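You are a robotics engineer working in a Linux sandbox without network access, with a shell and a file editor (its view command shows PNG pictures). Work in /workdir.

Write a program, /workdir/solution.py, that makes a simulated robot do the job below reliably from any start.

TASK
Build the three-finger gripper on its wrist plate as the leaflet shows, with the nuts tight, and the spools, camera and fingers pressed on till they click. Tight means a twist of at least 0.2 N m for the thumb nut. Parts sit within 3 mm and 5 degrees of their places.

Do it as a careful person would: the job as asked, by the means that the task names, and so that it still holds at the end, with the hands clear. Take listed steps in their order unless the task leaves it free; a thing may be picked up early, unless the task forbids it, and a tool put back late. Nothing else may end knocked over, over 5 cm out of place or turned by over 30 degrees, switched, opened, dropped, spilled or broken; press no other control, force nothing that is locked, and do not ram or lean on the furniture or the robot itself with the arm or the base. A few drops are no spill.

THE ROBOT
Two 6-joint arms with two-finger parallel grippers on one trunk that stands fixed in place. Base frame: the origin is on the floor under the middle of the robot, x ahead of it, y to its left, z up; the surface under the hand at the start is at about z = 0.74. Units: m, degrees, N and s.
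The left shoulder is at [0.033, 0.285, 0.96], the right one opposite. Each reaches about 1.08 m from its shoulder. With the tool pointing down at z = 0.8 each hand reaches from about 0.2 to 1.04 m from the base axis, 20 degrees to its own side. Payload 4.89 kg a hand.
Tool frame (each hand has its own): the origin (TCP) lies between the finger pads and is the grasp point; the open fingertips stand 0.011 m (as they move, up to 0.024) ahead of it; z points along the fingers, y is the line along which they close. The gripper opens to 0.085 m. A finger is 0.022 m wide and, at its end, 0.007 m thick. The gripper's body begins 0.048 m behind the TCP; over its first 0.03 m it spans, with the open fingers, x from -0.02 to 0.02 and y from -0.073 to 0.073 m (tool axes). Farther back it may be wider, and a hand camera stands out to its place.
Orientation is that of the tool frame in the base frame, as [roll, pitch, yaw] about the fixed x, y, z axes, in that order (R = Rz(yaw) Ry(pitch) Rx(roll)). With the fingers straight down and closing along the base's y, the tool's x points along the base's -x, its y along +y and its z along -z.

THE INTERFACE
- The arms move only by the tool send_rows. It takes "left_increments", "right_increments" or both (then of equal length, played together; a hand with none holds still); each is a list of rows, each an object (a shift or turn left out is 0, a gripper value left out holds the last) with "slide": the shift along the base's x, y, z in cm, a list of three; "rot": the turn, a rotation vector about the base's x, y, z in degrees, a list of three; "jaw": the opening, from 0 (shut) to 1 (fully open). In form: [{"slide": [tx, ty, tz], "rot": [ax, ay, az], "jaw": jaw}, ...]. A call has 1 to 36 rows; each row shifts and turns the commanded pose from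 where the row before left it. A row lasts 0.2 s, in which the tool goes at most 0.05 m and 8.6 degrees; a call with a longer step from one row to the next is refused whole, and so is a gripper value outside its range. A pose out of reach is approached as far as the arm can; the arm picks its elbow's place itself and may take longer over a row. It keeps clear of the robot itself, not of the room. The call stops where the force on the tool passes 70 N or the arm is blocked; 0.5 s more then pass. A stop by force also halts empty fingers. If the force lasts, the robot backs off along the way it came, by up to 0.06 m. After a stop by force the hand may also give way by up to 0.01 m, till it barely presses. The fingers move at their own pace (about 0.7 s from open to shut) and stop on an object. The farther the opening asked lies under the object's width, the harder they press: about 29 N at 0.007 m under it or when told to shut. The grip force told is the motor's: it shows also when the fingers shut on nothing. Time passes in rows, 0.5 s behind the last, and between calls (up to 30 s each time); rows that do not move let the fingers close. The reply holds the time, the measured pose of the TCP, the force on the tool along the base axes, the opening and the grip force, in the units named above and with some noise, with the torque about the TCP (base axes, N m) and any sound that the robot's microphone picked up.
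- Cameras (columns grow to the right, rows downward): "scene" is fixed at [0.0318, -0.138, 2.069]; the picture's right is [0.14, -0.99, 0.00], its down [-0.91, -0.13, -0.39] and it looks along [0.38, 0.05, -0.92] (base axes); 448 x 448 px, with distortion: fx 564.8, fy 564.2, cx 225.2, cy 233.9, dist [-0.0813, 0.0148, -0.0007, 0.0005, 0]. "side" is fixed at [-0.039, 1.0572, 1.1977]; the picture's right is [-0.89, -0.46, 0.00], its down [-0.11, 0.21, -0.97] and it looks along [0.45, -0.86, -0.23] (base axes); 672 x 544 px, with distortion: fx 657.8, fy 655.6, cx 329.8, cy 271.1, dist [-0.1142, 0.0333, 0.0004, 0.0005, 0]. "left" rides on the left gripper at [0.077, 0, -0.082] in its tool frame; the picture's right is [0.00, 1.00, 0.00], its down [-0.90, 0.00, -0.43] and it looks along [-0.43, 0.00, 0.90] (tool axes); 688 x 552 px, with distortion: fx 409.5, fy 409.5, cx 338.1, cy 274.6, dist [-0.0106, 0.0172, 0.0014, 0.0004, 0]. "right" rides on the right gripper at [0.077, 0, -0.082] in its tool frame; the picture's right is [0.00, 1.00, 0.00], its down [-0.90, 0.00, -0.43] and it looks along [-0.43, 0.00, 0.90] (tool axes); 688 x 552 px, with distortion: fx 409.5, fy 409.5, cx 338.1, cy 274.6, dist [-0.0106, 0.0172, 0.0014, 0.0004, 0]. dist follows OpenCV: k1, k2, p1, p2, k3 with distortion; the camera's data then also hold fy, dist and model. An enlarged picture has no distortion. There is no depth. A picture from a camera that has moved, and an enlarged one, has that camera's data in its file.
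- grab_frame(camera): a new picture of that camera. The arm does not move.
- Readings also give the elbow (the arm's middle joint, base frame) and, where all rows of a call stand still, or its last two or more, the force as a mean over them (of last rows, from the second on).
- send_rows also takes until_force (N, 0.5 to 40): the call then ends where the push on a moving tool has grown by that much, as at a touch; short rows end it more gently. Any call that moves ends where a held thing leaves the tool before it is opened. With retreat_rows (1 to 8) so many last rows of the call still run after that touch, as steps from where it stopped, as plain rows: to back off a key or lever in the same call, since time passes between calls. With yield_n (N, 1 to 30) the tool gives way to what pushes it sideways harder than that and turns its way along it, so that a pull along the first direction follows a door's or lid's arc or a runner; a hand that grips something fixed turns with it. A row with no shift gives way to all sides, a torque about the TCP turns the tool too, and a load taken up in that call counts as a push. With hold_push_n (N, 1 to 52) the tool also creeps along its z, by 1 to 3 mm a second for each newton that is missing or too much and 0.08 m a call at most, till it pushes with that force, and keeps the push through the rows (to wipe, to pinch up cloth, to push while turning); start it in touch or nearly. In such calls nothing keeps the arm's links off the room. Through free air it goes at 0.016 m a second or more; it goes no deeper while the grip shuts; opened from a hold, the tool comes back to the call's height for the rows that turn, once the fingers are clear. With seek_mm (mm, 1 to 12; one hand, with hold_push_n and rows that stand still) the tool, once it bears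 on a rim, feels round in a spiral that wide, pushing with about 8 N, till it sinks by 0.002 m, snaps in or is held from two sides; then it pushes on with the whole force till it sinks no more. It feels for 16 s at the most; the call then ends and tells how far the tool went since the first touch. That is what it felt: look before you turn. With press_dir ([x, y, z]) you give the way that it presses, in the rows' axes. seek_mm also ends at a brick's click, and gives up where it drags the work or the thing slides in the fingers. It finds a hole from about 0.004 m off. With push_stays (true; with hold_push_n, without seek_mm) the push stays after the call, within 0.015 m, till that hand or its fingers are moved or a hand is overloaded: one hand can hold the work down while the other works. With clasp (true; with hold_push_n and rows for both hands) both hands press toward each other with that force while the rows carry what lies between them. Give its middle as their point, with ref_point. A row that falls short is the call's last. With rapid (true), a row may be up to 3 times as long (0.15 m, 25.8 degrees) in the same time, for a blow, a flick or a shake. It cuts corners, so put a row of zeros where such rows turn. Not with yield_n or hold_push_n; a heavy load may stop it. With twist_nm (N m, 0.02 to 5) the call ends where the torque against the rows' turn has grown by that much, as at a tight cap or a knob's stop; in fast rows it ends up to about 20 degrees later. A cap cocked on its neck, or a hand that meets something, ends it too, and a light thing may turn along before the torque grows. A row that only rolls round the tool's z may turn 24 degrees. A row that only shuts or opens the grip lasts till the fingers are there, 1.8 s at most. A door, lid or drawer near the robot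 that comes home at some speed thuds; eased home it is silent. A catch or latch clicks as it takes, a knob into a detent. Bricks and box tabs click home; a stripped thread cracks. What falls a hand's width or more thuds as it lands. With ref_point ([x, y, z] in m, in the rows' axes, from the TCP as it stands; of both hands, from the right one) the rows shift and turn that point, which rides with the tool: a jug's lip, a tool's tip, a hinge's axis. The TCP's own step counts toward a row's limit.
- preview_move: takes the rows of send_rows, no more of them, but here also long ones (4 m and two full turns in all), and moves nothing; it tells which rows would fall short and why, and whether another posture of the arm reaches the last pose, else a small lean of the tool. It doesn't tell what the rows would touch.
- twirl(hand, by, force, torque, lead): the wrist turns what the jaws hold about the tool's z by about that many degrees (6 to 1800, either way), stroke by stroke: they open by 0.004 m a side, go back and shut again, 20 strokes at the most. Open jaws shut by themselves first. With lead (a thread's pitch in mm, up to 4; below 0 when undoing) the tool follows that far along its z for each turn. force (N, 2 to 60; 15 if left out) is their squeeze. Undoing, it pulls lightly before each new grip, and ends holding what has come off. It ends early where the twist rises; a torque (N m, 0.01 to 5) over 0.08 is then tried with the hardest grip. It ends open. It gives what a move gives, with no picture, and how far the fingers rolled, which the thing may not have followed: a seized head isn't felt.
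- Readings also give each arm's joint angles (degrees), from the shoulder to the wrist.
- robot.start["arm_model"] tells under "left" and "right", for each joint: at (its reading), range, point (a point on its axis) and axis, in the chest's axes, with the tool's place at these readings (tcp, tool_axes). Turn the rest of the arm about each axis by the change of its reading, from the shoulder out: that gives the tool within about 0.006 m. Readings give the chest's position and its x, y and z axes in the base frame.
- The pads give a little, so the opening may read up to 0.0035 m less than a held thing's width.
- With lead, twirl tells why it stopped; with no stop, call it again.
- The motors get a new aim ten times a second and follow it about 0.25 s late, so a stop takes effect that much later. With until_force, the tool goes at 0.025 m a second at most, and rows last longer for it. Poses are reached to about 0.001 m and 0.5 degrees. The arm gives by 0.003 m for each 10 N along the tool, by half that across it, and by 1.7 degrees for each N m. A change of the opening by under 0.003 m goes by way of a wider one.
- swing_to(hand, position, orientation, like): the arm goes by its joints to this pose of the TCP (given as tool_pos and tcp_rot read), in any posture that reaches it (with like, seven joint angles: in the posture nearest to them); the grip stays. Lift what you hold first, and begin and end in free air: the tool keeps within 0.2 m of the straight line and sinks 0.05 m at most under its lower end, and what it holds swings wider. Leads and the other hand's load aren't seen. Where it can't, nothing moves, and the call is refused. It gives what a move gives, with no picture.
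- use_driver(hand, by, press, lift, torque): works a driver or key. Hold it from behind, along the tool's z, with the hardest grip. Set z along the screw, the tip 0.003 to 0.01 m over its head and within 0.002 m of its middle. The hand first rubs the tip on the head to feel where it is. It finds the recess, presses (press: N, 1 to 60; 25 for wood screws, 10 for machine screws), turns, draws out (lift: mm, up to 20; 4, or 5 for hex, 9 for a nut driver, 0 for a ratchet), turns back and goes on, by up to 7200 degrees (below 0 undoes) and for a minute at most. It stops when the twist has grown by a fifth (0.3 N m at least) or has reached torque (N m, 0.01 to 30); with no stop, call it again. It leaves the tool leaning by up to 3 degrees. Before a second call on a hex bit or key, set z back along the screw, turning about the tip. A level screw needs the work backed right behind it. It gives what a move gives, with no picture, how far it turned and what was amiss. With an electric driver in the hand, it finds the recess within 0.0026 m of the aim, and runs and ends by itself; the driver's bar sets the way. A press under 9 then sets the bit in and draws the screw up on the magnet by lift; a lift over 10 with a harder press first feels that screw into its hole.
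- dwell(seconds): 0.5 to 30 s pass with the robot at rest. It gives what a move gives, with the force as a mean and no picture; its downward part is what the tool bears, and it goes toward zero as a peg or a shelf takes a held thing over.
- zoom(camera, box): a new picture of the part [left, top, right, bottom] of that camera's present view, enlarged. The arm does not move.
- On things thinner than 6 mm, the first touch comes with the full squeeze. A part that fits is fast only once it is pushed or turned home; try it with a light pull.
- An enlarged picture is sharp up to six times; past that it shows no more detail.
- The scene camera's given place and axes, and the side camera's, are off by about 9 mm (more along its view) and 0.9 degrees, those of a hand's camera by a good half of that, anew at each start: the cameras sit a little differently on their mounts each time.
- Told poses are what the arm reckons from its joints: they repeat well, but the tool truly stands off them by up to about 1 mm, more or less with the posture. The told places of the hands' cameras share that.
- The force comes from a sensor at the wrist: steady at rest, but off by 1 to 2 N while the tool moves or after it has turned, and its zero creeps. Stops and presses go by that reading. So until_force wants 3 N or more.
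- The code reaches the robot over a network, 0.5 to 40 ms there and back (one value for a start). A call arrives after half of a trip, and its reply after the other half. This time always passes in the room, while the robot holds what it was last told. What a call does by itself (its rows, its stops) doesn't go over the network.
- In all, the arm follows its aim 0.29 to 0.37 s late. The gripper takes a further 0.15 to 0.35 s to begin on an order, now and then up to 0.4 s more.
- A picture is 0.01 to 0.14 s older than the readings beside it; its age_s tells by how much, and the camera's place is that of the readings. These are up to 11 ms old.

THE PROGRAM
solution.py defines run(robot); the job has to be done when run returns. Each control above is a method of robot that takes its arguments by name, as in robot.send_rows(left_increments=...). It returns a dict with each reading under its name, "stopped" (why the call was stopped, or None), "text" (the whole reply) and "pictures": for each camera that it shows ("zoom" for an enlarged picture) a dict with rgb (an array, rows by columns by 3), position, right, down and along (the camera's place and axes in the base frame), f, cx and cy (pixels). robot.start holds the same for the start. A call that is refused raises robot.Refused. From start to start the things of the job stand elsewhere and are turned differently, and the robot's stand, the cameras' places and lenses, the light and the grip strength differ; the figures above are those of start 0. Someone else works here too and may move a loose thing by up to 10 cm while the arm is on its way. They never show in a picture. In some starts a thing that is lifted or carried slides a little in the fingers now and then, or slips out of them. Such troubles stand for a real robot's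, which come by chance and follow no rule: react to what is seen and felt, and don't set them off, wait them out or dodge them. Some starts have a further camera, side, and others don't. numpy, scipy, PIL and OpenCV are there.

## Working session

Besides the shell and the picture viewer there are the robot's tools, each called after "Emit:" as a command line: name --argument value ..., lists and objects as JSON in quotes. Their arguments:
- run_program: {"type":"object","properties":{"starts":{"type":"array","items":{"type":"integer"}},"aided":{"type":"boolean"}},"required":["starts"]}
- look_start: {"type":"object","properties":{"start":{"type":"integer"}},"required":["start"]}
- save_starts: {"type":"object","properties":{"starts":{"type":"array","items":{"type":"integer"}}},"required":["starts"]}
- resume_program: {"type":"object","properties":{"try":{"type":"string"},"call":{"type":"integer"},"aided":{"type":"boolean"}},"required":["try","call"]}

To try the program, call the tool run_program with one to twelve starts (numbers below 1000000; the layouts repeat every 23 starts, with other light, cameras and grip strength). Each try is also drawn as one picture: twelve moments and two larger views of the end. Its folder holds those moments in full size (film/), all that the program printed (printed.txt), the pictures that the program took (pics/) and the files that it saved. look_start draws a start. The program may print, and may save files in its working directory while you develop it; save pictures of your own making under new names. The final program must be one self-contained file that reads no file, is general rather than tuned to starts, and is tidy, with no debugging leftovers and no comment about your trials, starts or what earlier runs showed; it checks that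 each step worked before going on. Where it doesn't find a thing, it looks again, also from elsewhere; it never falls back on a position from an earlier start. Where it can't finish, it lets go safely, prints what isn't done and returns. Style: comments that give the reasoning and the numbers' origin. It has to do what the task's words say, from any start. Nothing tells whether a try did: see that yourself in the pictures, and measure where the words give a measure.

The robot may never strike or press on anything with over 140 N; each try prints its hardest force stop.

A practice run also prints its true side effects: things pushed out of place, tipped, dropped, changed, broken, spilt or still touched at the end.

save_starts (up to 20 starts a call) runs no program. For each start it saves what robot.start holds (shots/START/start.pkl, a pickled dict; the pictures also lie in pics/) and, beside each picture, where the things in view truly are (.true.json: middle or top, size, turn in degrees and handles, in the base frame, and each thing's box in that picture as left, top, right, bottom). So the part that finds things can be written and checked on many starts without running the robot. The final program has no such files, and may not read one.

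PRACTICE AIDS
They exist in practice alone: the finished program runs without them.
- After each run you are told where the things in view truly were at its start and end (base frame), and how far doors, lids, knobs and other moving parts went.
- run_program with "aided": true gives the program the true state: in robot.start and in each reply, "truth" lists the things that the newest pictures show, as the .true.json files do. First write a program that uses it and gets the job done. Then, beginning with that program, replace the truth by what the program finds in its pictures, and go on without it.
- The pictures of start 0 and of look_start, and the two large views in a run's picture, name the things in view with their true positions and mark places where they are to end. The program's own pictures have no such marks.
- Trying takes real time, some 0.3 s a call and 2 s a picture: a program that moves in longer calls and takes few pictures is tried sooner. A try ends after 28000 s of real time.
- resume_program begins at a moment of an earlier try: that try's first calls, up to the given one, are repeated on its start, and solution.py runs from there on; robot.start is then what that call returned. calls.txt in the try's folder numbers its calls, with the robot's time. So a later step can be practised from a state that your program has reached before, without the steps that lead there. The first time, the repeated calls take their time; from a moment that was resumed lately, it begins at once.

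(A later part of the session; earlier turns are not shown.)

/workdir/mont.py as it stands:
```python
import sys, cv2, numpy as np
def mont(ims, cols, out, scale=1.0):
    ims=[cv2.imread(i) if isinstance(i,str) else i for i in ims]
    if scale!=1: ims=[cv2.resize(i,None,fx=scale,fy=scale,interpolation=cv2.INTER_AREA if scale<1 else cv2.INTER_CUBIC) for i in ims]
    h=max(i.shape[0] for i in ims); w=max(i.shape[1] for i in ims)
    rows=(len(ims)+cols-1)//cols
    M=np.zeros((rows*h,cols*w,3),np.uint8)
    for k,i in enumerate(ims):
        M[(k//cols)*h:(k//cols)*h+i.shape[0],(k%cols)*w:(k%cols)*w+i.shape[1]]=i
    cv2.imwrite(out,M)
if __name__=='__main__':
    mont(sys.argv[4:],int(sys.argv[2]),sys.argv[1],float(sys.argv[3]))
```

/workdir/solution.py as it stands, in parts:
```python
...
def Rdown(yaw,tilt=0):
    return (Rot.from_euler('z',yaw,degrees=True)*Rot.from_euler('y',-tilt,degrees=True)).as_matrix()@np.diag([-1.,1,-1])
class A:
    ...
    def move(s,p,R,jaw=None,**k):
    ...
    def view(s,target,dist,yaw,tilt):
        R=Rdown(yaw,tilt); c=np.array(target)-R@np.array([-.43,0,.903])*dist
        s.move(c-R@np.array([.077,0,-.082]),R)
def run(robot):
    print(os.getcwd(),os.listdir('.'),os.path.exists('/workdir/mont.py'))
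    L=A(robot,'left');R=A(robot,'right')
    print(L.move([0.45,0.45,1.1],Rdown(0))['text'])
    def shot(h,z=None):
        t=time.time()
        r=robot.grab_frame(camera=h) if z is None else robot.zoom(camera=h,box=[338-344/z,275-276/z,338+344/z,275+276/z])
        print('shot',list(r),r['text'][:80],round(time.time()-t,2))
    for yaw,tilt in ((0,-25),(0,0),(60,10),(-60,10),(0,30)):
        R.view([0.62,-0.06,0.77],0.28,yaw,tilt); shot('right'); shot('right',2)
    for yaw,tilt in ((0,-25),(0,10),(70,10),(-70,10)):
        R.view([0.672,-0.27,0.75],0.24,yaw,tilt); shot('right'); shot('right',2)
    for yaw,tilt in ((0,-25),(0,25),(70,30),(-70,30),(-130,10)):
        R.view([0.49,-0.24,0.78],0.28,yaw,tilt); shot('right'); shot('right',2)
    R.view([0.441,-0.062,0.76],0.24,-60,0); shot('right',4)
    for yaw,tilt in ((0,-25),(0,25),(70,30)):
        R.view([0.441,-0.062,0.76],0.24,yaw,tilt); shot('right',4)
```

View /workdir/tmp/a.png

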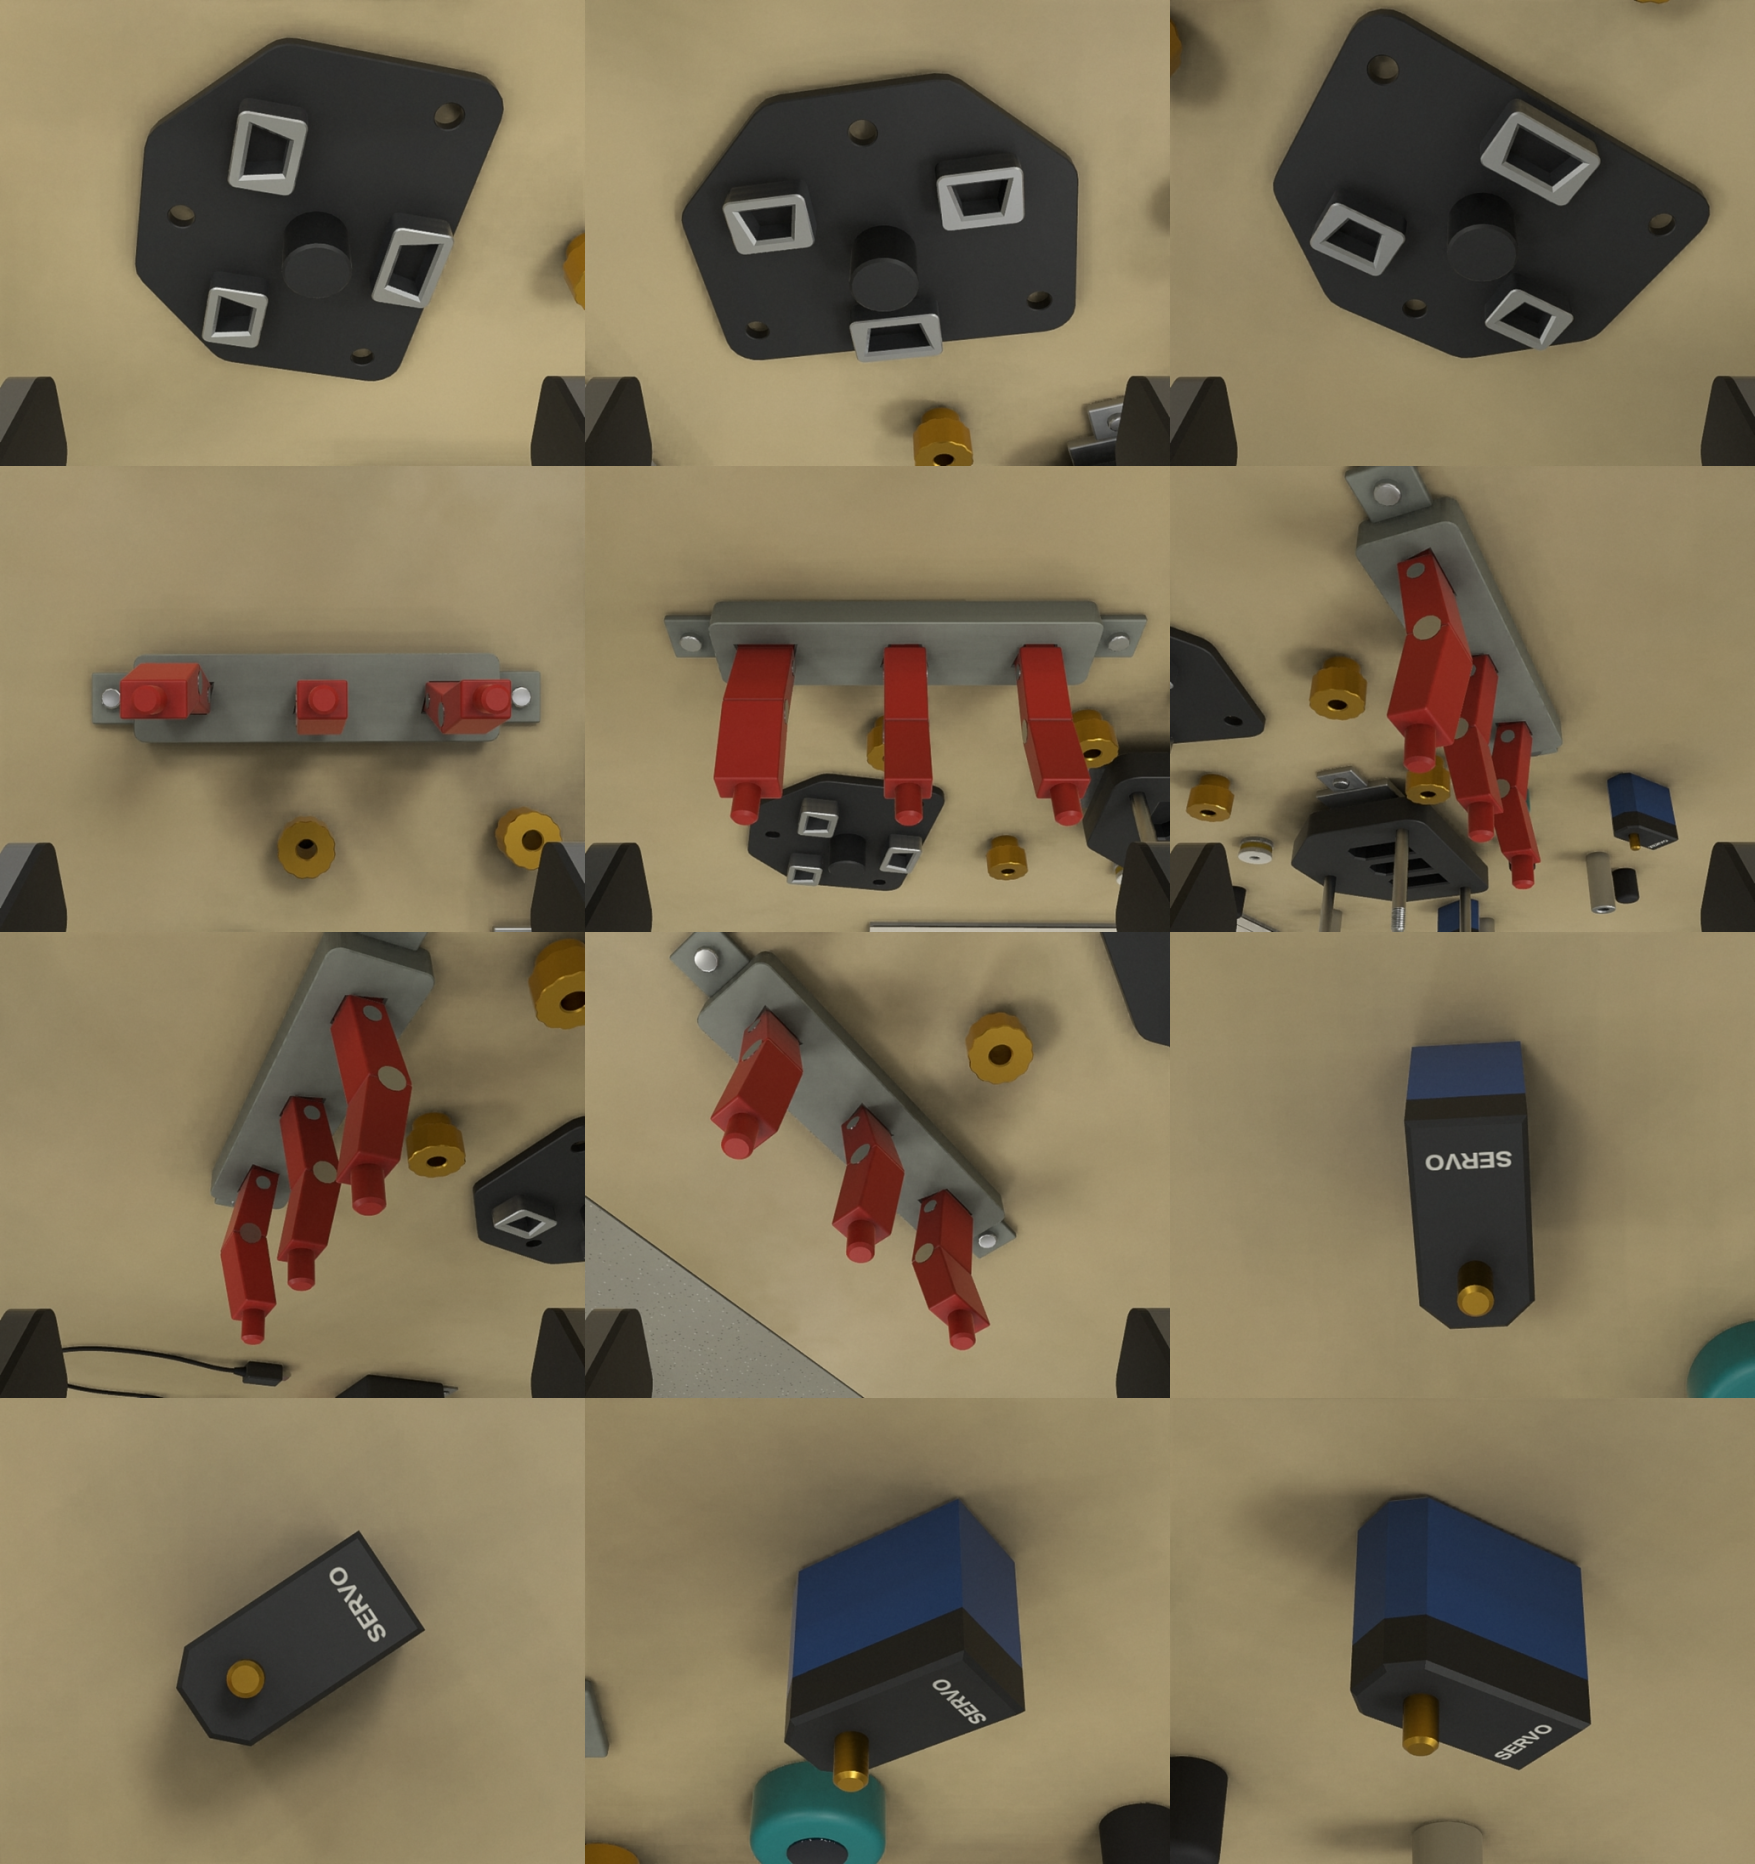

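```bash
cd /workdir; for f in 003_right 004_zoom 007_right 008_zoom 010_right 011_zoom; do cat runs/003_start0/pics/$f.json; echo; done
python3 - <<'E'
s=open('/workdir/solution.py').read()
s=s[:s.index('def run(')]
open('/workdir/exp_base.py','w').write(s)
s+='''
def run(robot):
    L=A(robot,'left');R=A(robot,'right')
    R.move([0.55,-0.15,1.0],Rdown(0))
    def rows(rs,**k):
        r=robot.send_rows(right_increments=rs,**k); R.last=r; L.last=r
        print(rs[0],len(rs),r['time_s'],r['right_tool_pos'],r['right_tcp_rot'],r['right_wrist_force'],r['right_wrist_torque'],r['right_grip_width'],r['right_grasp_force'])
    def dw():
        r=robot.dwell(seconds=0.5); print('dwell',r['time_s'],r['right_tool_pos'],r['right_tcp_rot'],r['right_wrist_force'])
    dw();dw()
    rows([{}]); rows([{}])
    for i in range(6): rows([dict(slide=[0.02,0,0])])
    for i in range(6): rows([dict(slide=[-0.02,0,0])])
    for i in range(6): rows([dict(slide=[0,0.02,0])])
    for i in range(6): rows([dict(slide=[0,-0.02,0])])
    for i in range(3): rows([dict(slide=[0,0,-1])])
    for i in range(3): rows([dict(slide=[0,0,1])])
    for i in range(3): rows([dict(rot=[0.2,0,0])])
    for i in range(3): rows([dict(rot=[-0.2,0,0])])
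    rows([dict(slide=[0,0,-0.2])]*5,until_force=4)
    dw()
    for w in (0.06,0.04,0.03,0.02,0.0):
        rows([dict(jaw=w/0.085)])
        robot.zoom(camera='right',box=[338-172,250,338+172,526])
    rows([dict(jaw=0.03/0.085)])
    robot.zoom(camera='right',box=[0,0,688,552])
    R.move([0.55,-0.15,1.0],Rdown(90))
    L.view([0.55,-0.15,1.02],0.3,-90,64); robot.zoom(camera='left',box=[338-172,275-138,338+172,275+138])
    R.last=L.last
    R.move([0.55,-0.15,1.0],Rdown(0)); robot.zoom(camera='left',box=[338-172,275-138,338+172,275+138]);robot.grab_frame(camera='left')
'''
open('/workdir/solution.py','w').write(s)
E
```

```text
{"position": [0.6171, -0.0602, 1.0494], "right": [-0.0003, 1.0, -0.0001], "down": [1.0, 0.0003, 0.0094], "along": [0.0094, -0.0001, -1.0], "f": 409.5, "cx": 338.1, "cy": 274.6, "fy": 409.5, "dist": [-0.0106, 0.0172, 0.0014, 0.0004, 0], "model": "radial", "age_s": 0.042}
{"position": [0.6171, -0.0602, 1.0493], "right": [-0.0003, 1.0, 0.0001], "down": [1.0, 0.0003, 0.0093], "along": [0.0093, 0.0001, -1.0], "f": 811.1, "cx": 344.3, "cy": 273.7, "age_s": 0.039}
{"position": [0.4996, -0.0609, 1.0224], "right": [0.002, 1.0, -0.003], "down": [0.9028, -0.0005, 0.43], "along": [0.43, -0.0036, -0.9028], "f": 409.5, "cx": 338.1, "cy": 274.6, "fy": 409.5, "dist": [-0.0106, 0.0172, 0.0014, 0.0004, 0], "model": "radial", "age_s": 0.047}
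{"position": [0.4997, -0.0609, 1.0224], "right": [0.002, 1.0, -0.0031], "down": [0.9029, -0.0005, 0.4299], "along": [0.4299, -0.0036, -0.9029], "f": 811.1, "cx": 344.3, "cy": 273.7, "age_s": 0.043}
{"position": [0.5394, -0.2004, 0.9973], "right": [-0.8668, 0.4987, -0.0003], "down": [0.4065, 0.707, 0.5787], "along": [0.2888, 0.5015, -0.8155], "f": 409.5, "cx": 338.1, "cy": 274.6, "fy": 409.5, "dist": [-0.0106, 0.0172, 0.0014, 0.0004, 0], "model": "radial", "age_s": 0.045}
{"position": [0.5393, -0.2005, 0.9973], "right": [-0.8667, 0.4987, -0.0004], "down": [0.4065, 0.707, 0.5787], "along": [0.2889, 0.5015, -0.8155], "f": 811.1, "cx": 344.3, "cy": 273.7, "age_s": 0.041}
```

Emit:
run_program --starts '[0]'

```text
start 0: the program ran to its end; ended at 57 s after 61 calls; force stops 0; side effects: none; picture: runs/004_start0/film.png
truly, at the start (base frame, m): servo motor middle [0.441, -0.062, 0.762], turned -147.0 degrees; spacer pillar middle [0.62, 0.176, 0.761], turned -129.0 degrees; servo motor middle [0.606, 0.289, 0.762], turned 31.0 degrees; spacer pillar middle [0.486, 0.049, 0.761], turned 0.0 degrees; servo motor middle [0.626, 0.123, 0.762], turned 121.0 degrees; spacer pillar middle [0.745, 0.101, 0.761], turned 113.0 degrees; palm plate middle [0.672, -0.27, 0.753], turned 168.0 degrees; finger tip middle [0.532, -0.004, 0.752], turned -115.0 degrees; finger tip middle [0.473, 0.091, 0.752], turned -160.0 degrees; finger tip middle [0.793, 0.015, 0.752], turned 161.0 degrees; tendon spool middle [0.65, 0.22, 0.746], turned 162.0 degrees; tendon spool middle [0.775, 0.218, 0.746], turned 18.0 degrees; tendon spool middle [0.716, -0.065, 0.746], turned -38.0 degrees; thumb nut middle [0.554, -0.235, 0.751], turned -89.0 degrees; thumb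 nut middle [0.683, -0.159, 0.751], turned 47.0 degrees; thumb nut middle [0.55, -0.135, 0.751], turned -48.0 degrees
truly, at the end (base frame, m): servo motor middle [0.441, -0.062, 0.762], turned -147.0 degrees; spacer pillar middle [0.62, 0.176, 0.761], turned -129.0 degrees; servo motor middle [0.606, 0.289, 0.762], turned 31.0 degrees; spacer pillar middle [0.486, 0.049, 0.761], turned 0.0 degrees; servo motor middle [0.626, 0.123, 0.762], turned 121.0 degrees; spacer pillar middle [0.745, 0.101, 0.761], turned 113.0 degrees; palm plate middle [0.672, -0.27, 0.753], turned 168.0 degrees; finger tip middle [0.532, -0.004, 0.752], turned -115.0 degrees; finger tip middle [0.473, 0.091, 0.752], turned -160.0 degrees; finger tip middle [0.793, 0.015, 0.752], turned 161.0 degrees; tendon spool middle [0.65, 0.22, 0.746], turned 162.0 degrees; tendon spool middle [0.775, 0.218, 0.746], turned 18.0 degrees; tendon spool middle [0.716, -0.065, 0.746], turned -38.0 degrees; thumb nut middle [0.554, -0.235, 0.751], turned -89.0 degrees; thumb nut middle [0.683, -0.159, 0.751], turned 47.0 degrees; thumb nut middle [0.55, -0.135, 0.751], turned -48.0 degrees
0.0] [0.01, -0.03, 0.05] 0.0853 0.2
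{'slide': [0, 0, 1]} 1 30.0 [0.5499, -0.15, 0.9795] [-180.0, 0.1, 179.9] [-0.2, 0.0, -0.6] [0.01, -0.04, 0.02] 0.0853 0.1
{'slide': [0, 0, 1]} 1 30.9 [0.5497, -0.1501, 0.9899] [-180.0, 0.1, 179.9] [0.0, 0.0, -0.6] [0.0, 0.02, 0.02] 0.0853 0.1
{'slide': [0, 0, 1]} 1 31.8 [0.5496, -0.1501, 0.9996] [-180.0, 0.1, 179.9] [-0.2, -0.4, -0.4] [0.05, -0.02, 0.02] 0.0853 0.1
{'rot': [0.2, 0, 0]} 1 32.6 [0.5496, -0.1501, 0.9998] [-180.0, 0.1, 179.9] [0.0, 0.2, -0.7] [-0.04, 0.0, 0.01] 0.0853 0.1
{'rot': [0.2, 0, 0]} 1 33.5 [0.5496, -0.1501, 0.9998] [179.5, 0.0, 179.9] [0.2, 0.3, -0.3] [-0.04, 0.02, 0.03] 0.0853 0.0
{'rot': [0.2, 0, 0]} 1 34.4 [0.5496, -0.1502, 0.9998] [179.5, 0.0, 179.9] [0.0, 0.1, -0.5] [-0.01, 0.01, 0.03] 0.0853 0.0
{'rot': [-0.2, 0, 0]} 1 35.3 [0.5496, -0.1502, 0.9998] [179.5, 0.0, 179.9] [0.0, 0.3, -0.4] [-0.04, -0.01, 0.03] 0.0853 0.1
{'rot': [-0.2, 0, 0]} 1 36.1 [0.5496, -0.1502, 0.9998] [179.5, 0.0, 179.9] [-0.2, 0.1, -0.4] [-0.01, -0.04, 0.03] 0.0853 0.0
{'rot': [-0.2, 0, 0]} 1 37.0 [0.5496, -0.1501, 0.9998] [180.0, 0.1, 179.9] [0.1, 0.3, -0.3] [-0.04, 0.01, 0.02] 0.0853 0.1
{'slide': [0, 0, -0.2]} 5 38.7 [0.5496, -0.1501, 0.9896] [180.0, 0.1, 179.9] [-0.5, -0.6, 0.4] [0.08, -0.06, 0.02] 0.0853 0.0
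dwell 39.7 [0.5495, -0.1501, 0.9897] [180.0, 0.1, 179.9] [-0.2, -0.4, 0.3]
{'jaw': 0.7058823529411764} 1 41.0 [0.5495, -0.1501, 0.9897] [180.0, 0.1, 179.9] [-0.3, -0.7, 0.6] [0.1, -0.03, 0.01] 0.0598 0.0
{'jaw': 0.47058823529411764} 1 42.2 [0.5495, -0.1501, 0.9897] [180.0, 0.1, 179.9] [-0.4, -0.4, 0.5] [0.05, -0.04, 0.01] 0.0401 0.0
{'jaw': 0.3529411764705882} 1 43.5 [0.5495, -0.1501, 0.9897] [180.0, 0.1, 179.9] [-0.1, -0.4, 0.4] [0.05, -0.01, 0.01] 0.0299 0.0
{'jaw': 0.23529411764705882} 1 44.8 [0.5495, -0.1501, 0.9897] [180.0, 0.1, 179.9] [-0.2, -0.4, 0.5] [0.06, -0.02, 0.0] 0.0201 0.1
{'jaw': 0.0} 1 46.1 [0.5495, -0.1501, 0.9897] [180.0, 0.1, 179.9] [0.0, -0.6, 0.5] [0.08, 0.01, 0.0] 0.0 22.5
{'jaw': 0.3529411764705882} 1 47.6 [0.5495, -0.1501, 0.9897] [180.0, 0.1, 179.9] [-0.3, -0.7, 0.4] [0.08, -0.04, 0.0] 0.0299 0.0
move [0.55, -0.15, 1.0] [0.5495, -0.1501, 1.001] [-179.9, -0.4, -89.7] None [15.2, 10.2, 0.0, 100.0, 110.2, 90.4, -75.1] [] 2.92
move [0.55       0.04257749 1.05607102] [0.5508, 0.0427, 1.0561] [179.9, 64.1, 90.2] None [3.0, 10.6, 0.0, 114.8, 132.1, 26.1, -82.6] [] 3.13
move [0.55, -0.15, 1.0] [0.5495, -0.1497, 0.9992] [180.0, 0.1, 179.8] None [15.0, 10.2, 0.0, 100.3, 110.6, 90.0, 15.2] [] 3.18
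```

```bash
cd /workdir; head -33 runs/004_start0/printed.txt | cut -c1-100; python3 mont.py tmp/a.png 3 0.8 $(ls runs/004_start0/pics/*.png | tail -9); cat $(ls runs/004_start0/pics/*.json | tail -4)
```

```text
move [0.55, -0.15, 1.0] [0.549, -0.1499, 0.9997] [-179.9, 0.1, 179.9] None [15.1, 10.1, 0.0, 100.3, 
dwell 2.9 [0.5492, -0.1503, 0.9998] [-180.0, 0.1, 179.9] [0.4, -0.5, 0.2]
dwell 3.9 [0.5492, -0.1503, 0.9998] [-180.0, 0.1, 179.9] [0.2, -0.6, 0.3]
{} 1 4.8 [0.5492, -0.1503, 0.9998] [-180.0, 0.1, 179.9] [0.1, -0.5, 0.0] [0.09, 0.01, 0.03] 0.0853 0
{} 1 5.7 [0.5492, -0.1503, 0.9998] [-180.0, 0.1, 179.9] [0.2, -0.4, 0.2] [0.06, 0.03, 0.02] 0.0853 0
{'slide': [0.02, 0, 0]} 1 6.5 [0.5504, -0.1501, 0.9999] [-180.0, 0.1, 179.9] [0.1, -0.1, 0.3] [0.02,
{'slide': [0.02, 0, 0]} 1 7.4 [0.5504, -0.1501, 0.9999] [-180.0, 0.1, 179.9] [-0.1, -0.1, 0.1] [0.0,
{'slide': [0.02, 0, 0]} 1 8.3 [0.5504, -0.1501, 0.9999] [-180.0, 0.1, 179.9] [-0.1, -0.2, 0.1] [0.02
{'slide': [0.02, 0, 0]} 1 9.2 [0.5504, -0.1501, 0.9999] [-180.0, 0.1, 179.9] [0.0, -0.3, 0.0] [0.04,
{'slide': [0.02, 0, 0]} 1 10.0 [0.5504, -0.1501, 0.9999] [-180.0, 0.1, 179.9] [0.1, -0.1, 0.1] [0.01
{'slide': [0.02, 0, 0]} 1 10.9 [0.5512, -0.1498, 1.0] [-180.0, 0.1, 179.9] [0.2, -0.1, 0.0] [0.0, 0.
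{'slide': [-0.02, 0, 0]} 1 11.8 [0.5512, -0.1498, 1.0] [-180.0, 0.1, 179.9] [0.0, -0.2, 0.0] [0.02, 
{'slide': [-0.02, 0, 0]} 1 12.6 [0.5502, -0.15, 1.0] [-180.0, 0.1, 179.9] [0.3, -0.1, 0.0] [0.01, 0.
{'slide': [-0.02, 0, 0]} 1 13.5 [0.5503, -0.15, 0.9999] [-180.0, 0.1, 179.9] [0.1, -0.1, 0.1] [0.02,
{'slide': [-0.02, 0, 0]} 1 14.4 [0.5503, -0.15, 0.9999] [-180.0, 0.1, 179.9] [0.1, -0.1, 0.3] [0.01,
{'slide': [-0.02, 0, 0]} 1 15.2 [0.5503, -0.15, 0.9999] [-180.0, 0.1, 179.9] [0.0, 0.1, 0.0] [0.0, 0
{'slide': [-0.02, 0, 0]} 1 16.1 [0.5503, -0.15, 0.9999] [-180.0, 0.1, 179.9] [0.0, -0.1, 0.2] [0.02,
{'slide': [0, 0.02, 0]} 1 17.0 [0.5503, -0.15, 0.9999] [-180.0, 0.1, 179.9] [0.1, 0.0, -0.1] [0.0, 0
{'slide': [0, 0.02, 0]} 1 17.9 [0.5503, -0.15, 0.9999] [-180.0, 0.1, 179.9] [0.1, 0.1, -0.1] [-0.01,
{'slide': [0, 0.02, 0]} 1 18.7 [0.5502, -0.1492, 0.9999] [-180.0, 0.1, 179.9] [0.0, -0.1, -0.2] [0.0
{'slide': [0, 0.02, 0]} 1 19.6 [0.5502, -0.1492, 0.9999] [-180.0, 0.1, 179.9] [-0.1, -0.1, -0.2] [0.
{'slide': [0, 0.02, 0]} 1 20.5 [0.5502, -0.1492, 0.9999] [-180.0, 0.1, 179.9] [0.2, -0.1, -0.1] [0.0
{'slide': [0, 0.02, 0]} 1 21.3 [0.5502, -0.1492, 0.9999] [-180.0, 0.1, 179.9] [0.1, -0.2, 0.0] [0.03
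{'slide': [0, -0.02, 0]} 1 22.2 [0.5502, -0.1492, 0.9999] [-180.0, 0.1, 179.9] [0.1, -0.1, 0.0] [0.0
{'slide': [0, -0.02, 0]} 1 23.1 [0.5502, -0.1492, 0.9999] [-180.0, 0.1, 179.9] [0.1, -0.1, 0.1] [0.0
{'slide': [0, -0.02, 0]} 1 23.9 [0.5502, -0.1492, 0.9999] [-180.0, 0.1, 179.9] [0.0, 0.0, 0.0] [0.0,
{'slide': [0, -0.02, 0]} 1 24.8 [0.5502, -0.1492, 0.9999] [-180.0, 0.1, 179.9] [0.2, 0.0, 0.0] [0.01
{'slide': [0, -0.02, 0]} 1 25.7 [0.5501, -0.1502, 0.9999] [-180.0, 0.1, 179.9] [-0.2, 0.1, 0.1] [-0.
{'slide': [0, -0.02, 0]} 1 26.6 [0.5501, -0.1502, 0.9999] [-180.0, 0.1, 179.9] [0.0, 0.2, 0.0] [-0.0
{'slide': [0, 0, -1]} 1 27.4 [0.5492, -0.1501, 0.9896] [-180.0, 0.1, 179.9] [0.0, 0.0, 0.3] [0.01, 0
{'slide': [0, 0, -1]} 1 28.3 [0.5495, -0.1502, 0.98] [-180.0, 0.1, 179.9] [0.1, 0.1, -0.1] [-0.02, 0
{'slide': [0, 0, -1]} 1 29.2 [0.5498, -0.15, 0.9699] [-180.0, 0.1, 179.9] [-0.2, -0.1, 0.0] [0.01, -
{'slide': [0, 0, 1]} 1 30.0 [0.5499, -0.15, 0.9795] [-180.0, 0.1, 179.9] [-0.2, 0.0, -0.6] [0.01, -0
{"position": [0.4725, -0.1504, 1.0706], "right": [0.0021, 1.0, -0.0007], "down": [0.9019, -0.0015, 0.4318], "along": [0.4318, -0.0015, -0.9019], "f": 405.9, "cx": 339.6, "cy": 273.2, "age_s": 0.02}{"position": [0.5501, 0.1495, 1.0223], "right": [1.0, 0.0047, 0.0005], "down": [-0.0004, -0.0072, 1.0], "along": [0.0047, -1.0, -0.0072], "f": 811.1, "cx": 344.3, "cy": 273.7, "age_s": 0.018}{"position": [0.5498, 0.1496, 1.0224], "right": [1.0, 0.0058, -0.0002], "down": [0.0003, -0.007, 1.0], "along": [0.0058, -1.0, -0.007], "f": 811.1, "cx": 344.3, "cy": 273.7, "age_s": 0.019}{"position": [0.5498, 0.1496, 1.0224], "right": [1.0, 0.0058, -0.0002], "down": [0.0003, -0.007, 1.0], "along": [0.0058, -1.0, -0.007], "f": 409.5, "cx": 338.1, "cy": 274.6, "fy": 409.5, "dist": [-0.0106, 0.0172, 0.0014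, 0.0004, 0], "model": "radial", "age_s": 0.039}
```

View /workdir/tmp/a.png

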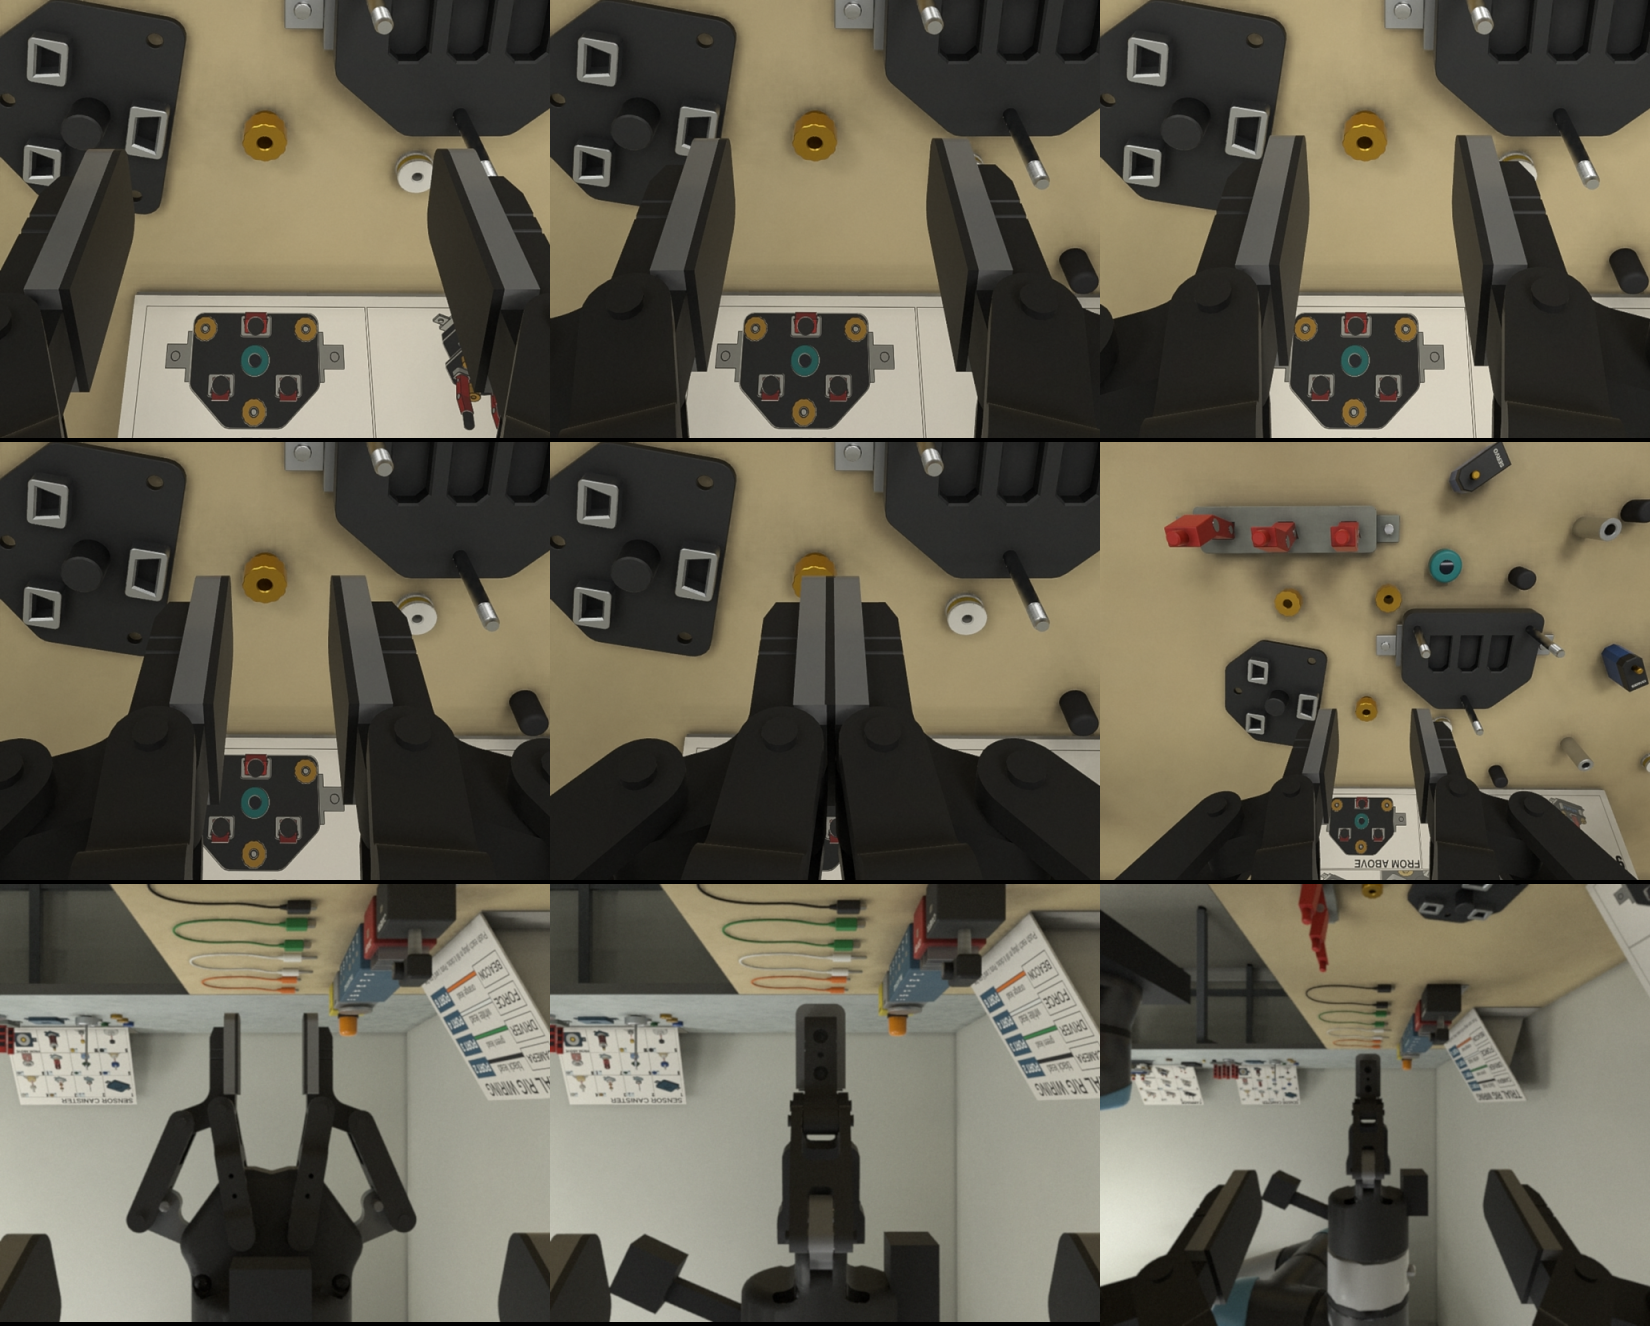

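```bash
cd /workdir; cat > vis.py <<'E'
import json, cv2, numpy as np
from scipy.spatial.transform import Rotation as Rot
from scipy.optimize import least_squares
from scipy import ndimage as ndi
def load(path):
    d=json.load(open(path+'.json')); d['rgb']=cv2.imread(path+'.png')[:,:,::-1].copy(); return d
class Pic:
    def __init__(s,d,off=None):
        if isinstance(d,str): d=load(d)
        s.rgb=d['rgb']; s.p0=np.array(d['position'],float)*1000
        U,_,V=np.linalg.svd(np.array([d['right'],d['down'],d['along']],float).T); s.R0=U@V
        s.f=d['f']; s.c=np.array([d['cx'],d['cy']])-0.5; s.set(np.zeros(6) if off is None else off)
    def set(s,o):
        s.p=s.p0+s.R0@o[:3]; s.R=s.R0@Rot.from_rotvec(o[3:6],degrees=True).as_matrix(); return s
    def proj(s,P):
        q=(np.asarray(P,float)-s.p)@s.R; return q[...,:2]/q[...,2:]*s.f+s.c
    def ray(s,uv):
        uv=np.asarray(uv,float); d=np.concatenate([(uv-s.c)/s.f,np.ones(uv.shape[:-1]+(1,))],-1)@s.R.T; return d
    def at(s,uv,z):
        d=s.ray(uv); return s.p+d*((z-s.p[2])/d[...,2:])
def tri(obs):
    A=np.zeros((3,3));b=np.zeros(3)
    for p,uv in obs:
        d=p.ray(uv); d/=np.linalg.norm(d); M=np.eye(3)-np.outer(d,d); A+=M; b+=M@p.p
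    X=np.linalg.solve(A,b); return X.round(2),np.round([np.linalg.norm(p.proj(X)-uv) for p,uv in obs],1)
def rect(p,o,ex,ey,W,H,ppm=8,gamma=0.6,grid=10):
    u=(np.arange(int(W*ppm))/ppm-W/2); v=(H/2-np.arange(int(H*ppm))/ppm)
    P=np.array(o,float)+u[None,:,None]*np.array(ex)+v[:,None,None]*np.array(ey)
    uv=p.proj(P).astype(np.float32); im=cv2.remap(p.rgb,uv[...,0],uv[...,1],cv2.INTER_CUBIC)
    im=(255*(im/255.)**gamma).astype(np.uint8)[:,:,::-1].copy()
    if grid:
      for a in range(-200,200,grid):
        x=int(round((a+W/2)*ppm)); y=int(round((H/2-a)*ppm))
        if 0<=x<im.shape[1]: im[::4,x]=(0,255,0); cv2.putText(im,str(a),(x+1,10),0,.35,(0,255,255))
        if 0<=y<im.shape[0]: im[y,::4]=(0,255,0); cv2.putText(im,str(a),(0,y-1),0,.35,(0,255,255))
    return im
E
cat > b1.py <<'E'
from vis import *
D='runs/003_start0/pics/'
P={k:Pic(D+'%03d_zoom'%k) for k in (4,8,11,15,18,21,25,28,32,35,38,42,45,49,51,54,56,58)}
obs={'A':{4:(182,143),8:(180,243),11:(396,225),15:(163,448),18:(178,381)},
'B':{4:(583,142),8:(602,243),11:(562,483),15:(342,168),18:(591,382)},
'C':{4:(382,428),8:(386,486),11:(252,468),15:(483,431),18:(375,484)},
'b1':{4:(147,249),8:(146,224),11:(262,56)},'b2':{4:(601,249),8:(614,224),18:(622,207)},
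'spool':{4:(333,536),8:(340,467),11:(133,341),15:(547,360)},
'nut':{4:(141,92),8:(123,81),11:(24,131),15:(97,334),18:(89,125)}}
def res(o):
    r=[]
    for p in P.values(): p.set(o)
    for n,ob in obs.items():
        A=np.zeros((3,3));b=np.zeros(3)
        for k,uv in ob.items():
            p=P[k];d=p.ray(uv); d/=np.linalg.norm(d); M=np.eye(3)-np.outer(d,d); A+=M; b+=M@p.p
        X=np.linalg.solve(A,b)
        r+=[P[k].proj(X)-uv for k,uv in ob.items()]
    return np.concatenate(r)
s=least_squares(res,np.zeros(6)); print(s.x.round(3),res(s.x).std())
for n,ob in obs.items(): print(n,*tri([(P[k],uv) for k,uv in ob.items()]))
E
python3 b1.py
```

```text
[  7.127 -29.141  97.112 -12.196   2.138   8.806] 42.56007601132051
A [592.01 -79.26 809.49] [32.9  9.1 43.6 43.8 17.6]
B [599.33  -6.68 818.75] [27.4 16.1 31.4 19.6 10.7]
C [646.27 -49.36 821.59] [ 9.3  4.  37.9 23.  11.1]
b1 [611.45 -93.88 760.36] [32.9 20.8 60.3]
b2 [633.1   15.6  768.74] [19.7  4.  20.9]
spool [679.95 -60.72 785.34] [27.8 11.9 71.1 35.5]
nut [594.11 -99.91 766.96] [ 73.7  81.4 257.6  40.9  73.5]
```

```bash
cd /workdir; sed -i 's/,11:(24,131)//' b1.py; python3 b1.py
```

```text
[-0.693 -2.863 20.357 -0.143 -0.269  0.138] 0.6628027845295821
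A [ 583.75 -102.7   823.76] [0.5 1.1 0.3 0.1 0.7]
B [583.73  -1.46 823.93] [0.8 0.4 0.6 0.6 0.7]
C [656.51 -52.21 824.48] [2.2 1.9 1.1 0.6 1.6]
b1 [ 609.17 -130.53  748.52] [0.8 1.  0.4]
b2 [609.54  27.13 748.45] [1.5 0.3 1.4]
spool [707.28 -66.13 754.02] [0.6 0.9 0.7 0.3]
nut [ 557.9  -128.69  762.59] [0.7 0.4 0.3 0.3]
```

```bash
cd /workdir; sed -i 's/18:(89,125)}/18:(89,125),35:(626,440)}/' b1.py; cat >> b1.py <<'E'
if __name__=='__main__':
    from mont import mont
    print('pocket corner',tri([(P[4],(256,187)),(P[8],(257,191)),(P[15],(339,127))][:2]))
    print('pocket corner',tri([(P[4],(496,187)),(P[8],(509,191)),(P[11],(494,338)),(P[18],(511,220))]))
    print('boss',tri([(P[21],(376,293)),(P[25],(373,317)),(P[28],(352,333)),(P[32],(367,296))]))
    print('hole',tri([(P[21],(217,259)),(P[25],(213,254)),(P[28],(327,155)),(P[32],(287,362))]))
    print('peg',tri([(P[35],(377,273)),(P[38],(380,415)),(P[49],(324,375)),(P[45],(354,414))]))
    print('shaft',tri([(P[51],(359,435)),(P[54],(288,331)),(P[56],(313,453)),(P[58],(295,411))]))
E
python3 b1.py
```

```text
[-0.883 -3.192 -7.545 -0.144 -0.247  0.106] 0.669862371540424
A [ 579.88 -107.24  829.54] [0.4 1.2 0.4 0.1 0.7]
B [579.79   4.91 829.73] [0.9 0.8 0.6 0.6 0.5]
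C [660.46 -51.26 830.32] [2.2 2.1 1.2 0.6 1.7]
b1 [ 608.09 -138.04  746.09] [0.6 0.8 0.4]
b2 [608.37  36.61 746.08] [1.6 0.5 1.2]
spool [716.71 -66.63 752.27] [0.6 1.  0.7 0.4]
nut [ 551.27 -136.06  761.75] [0.6 0.4 0.4 0.4 0.1]
pocket corner (array([586.65, -93.25, 769.29]), array([0.3, 0.3]))
pocket corner (array([587.11,  -8.46, 768.2 ]), array([1.3, 1.4, 1.9, 1. ]))
boss (array([ 674.33, -263.94,  765.04]), array([1. , 1.2, 1. , 1.1]))
hole (array([ 664.4 , -312.15,  746.47]), array([0.4, 1.5, 0.9, 1.2]))
peg (array([ 487.53, -231.55,  834.74]), array([3. , 1.9, 2.9, 0.2]))
shaft (array([446.52, -70.65, 785.31]), array([2.4, 1.5, 2.4, 1.5]))
```

```bash
cd /workdir; cat > b2.py <<'E'
from b1 import *
from mont import mont
for p in P.values(): p.set(np.array([-0.88,-3.19,-5.5,-0.144,-0.247,0.106]))
a=rect(P[4],[608,-51,768.5],[0,-1,0],[1,0,0],160,150,6,0.5)
c,s_=np.cos(np.radians(168)),np.sin(np.radians(168))
b=rect(P[21],[674.3,-264,746],[c,s_,0],[-s_,c,0],160,150,6,0.5)
c2=rect(P[21],[674.3,-264,758],[c,s_,0],[-s_,c,0],120,100,8,0.7)
c,s_=np.cos(np.radians(-147)),np.sin(np.radians(-147))
d=rect(P[54],[441,-62,775],[c,s_,0],[-s_,c,0],60,50,16,0.7,5)
mont([a,b,c2,d],2,'tmp/a.png')
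E
python3 b2.py >/dev/null
```

```text
(no output)
```

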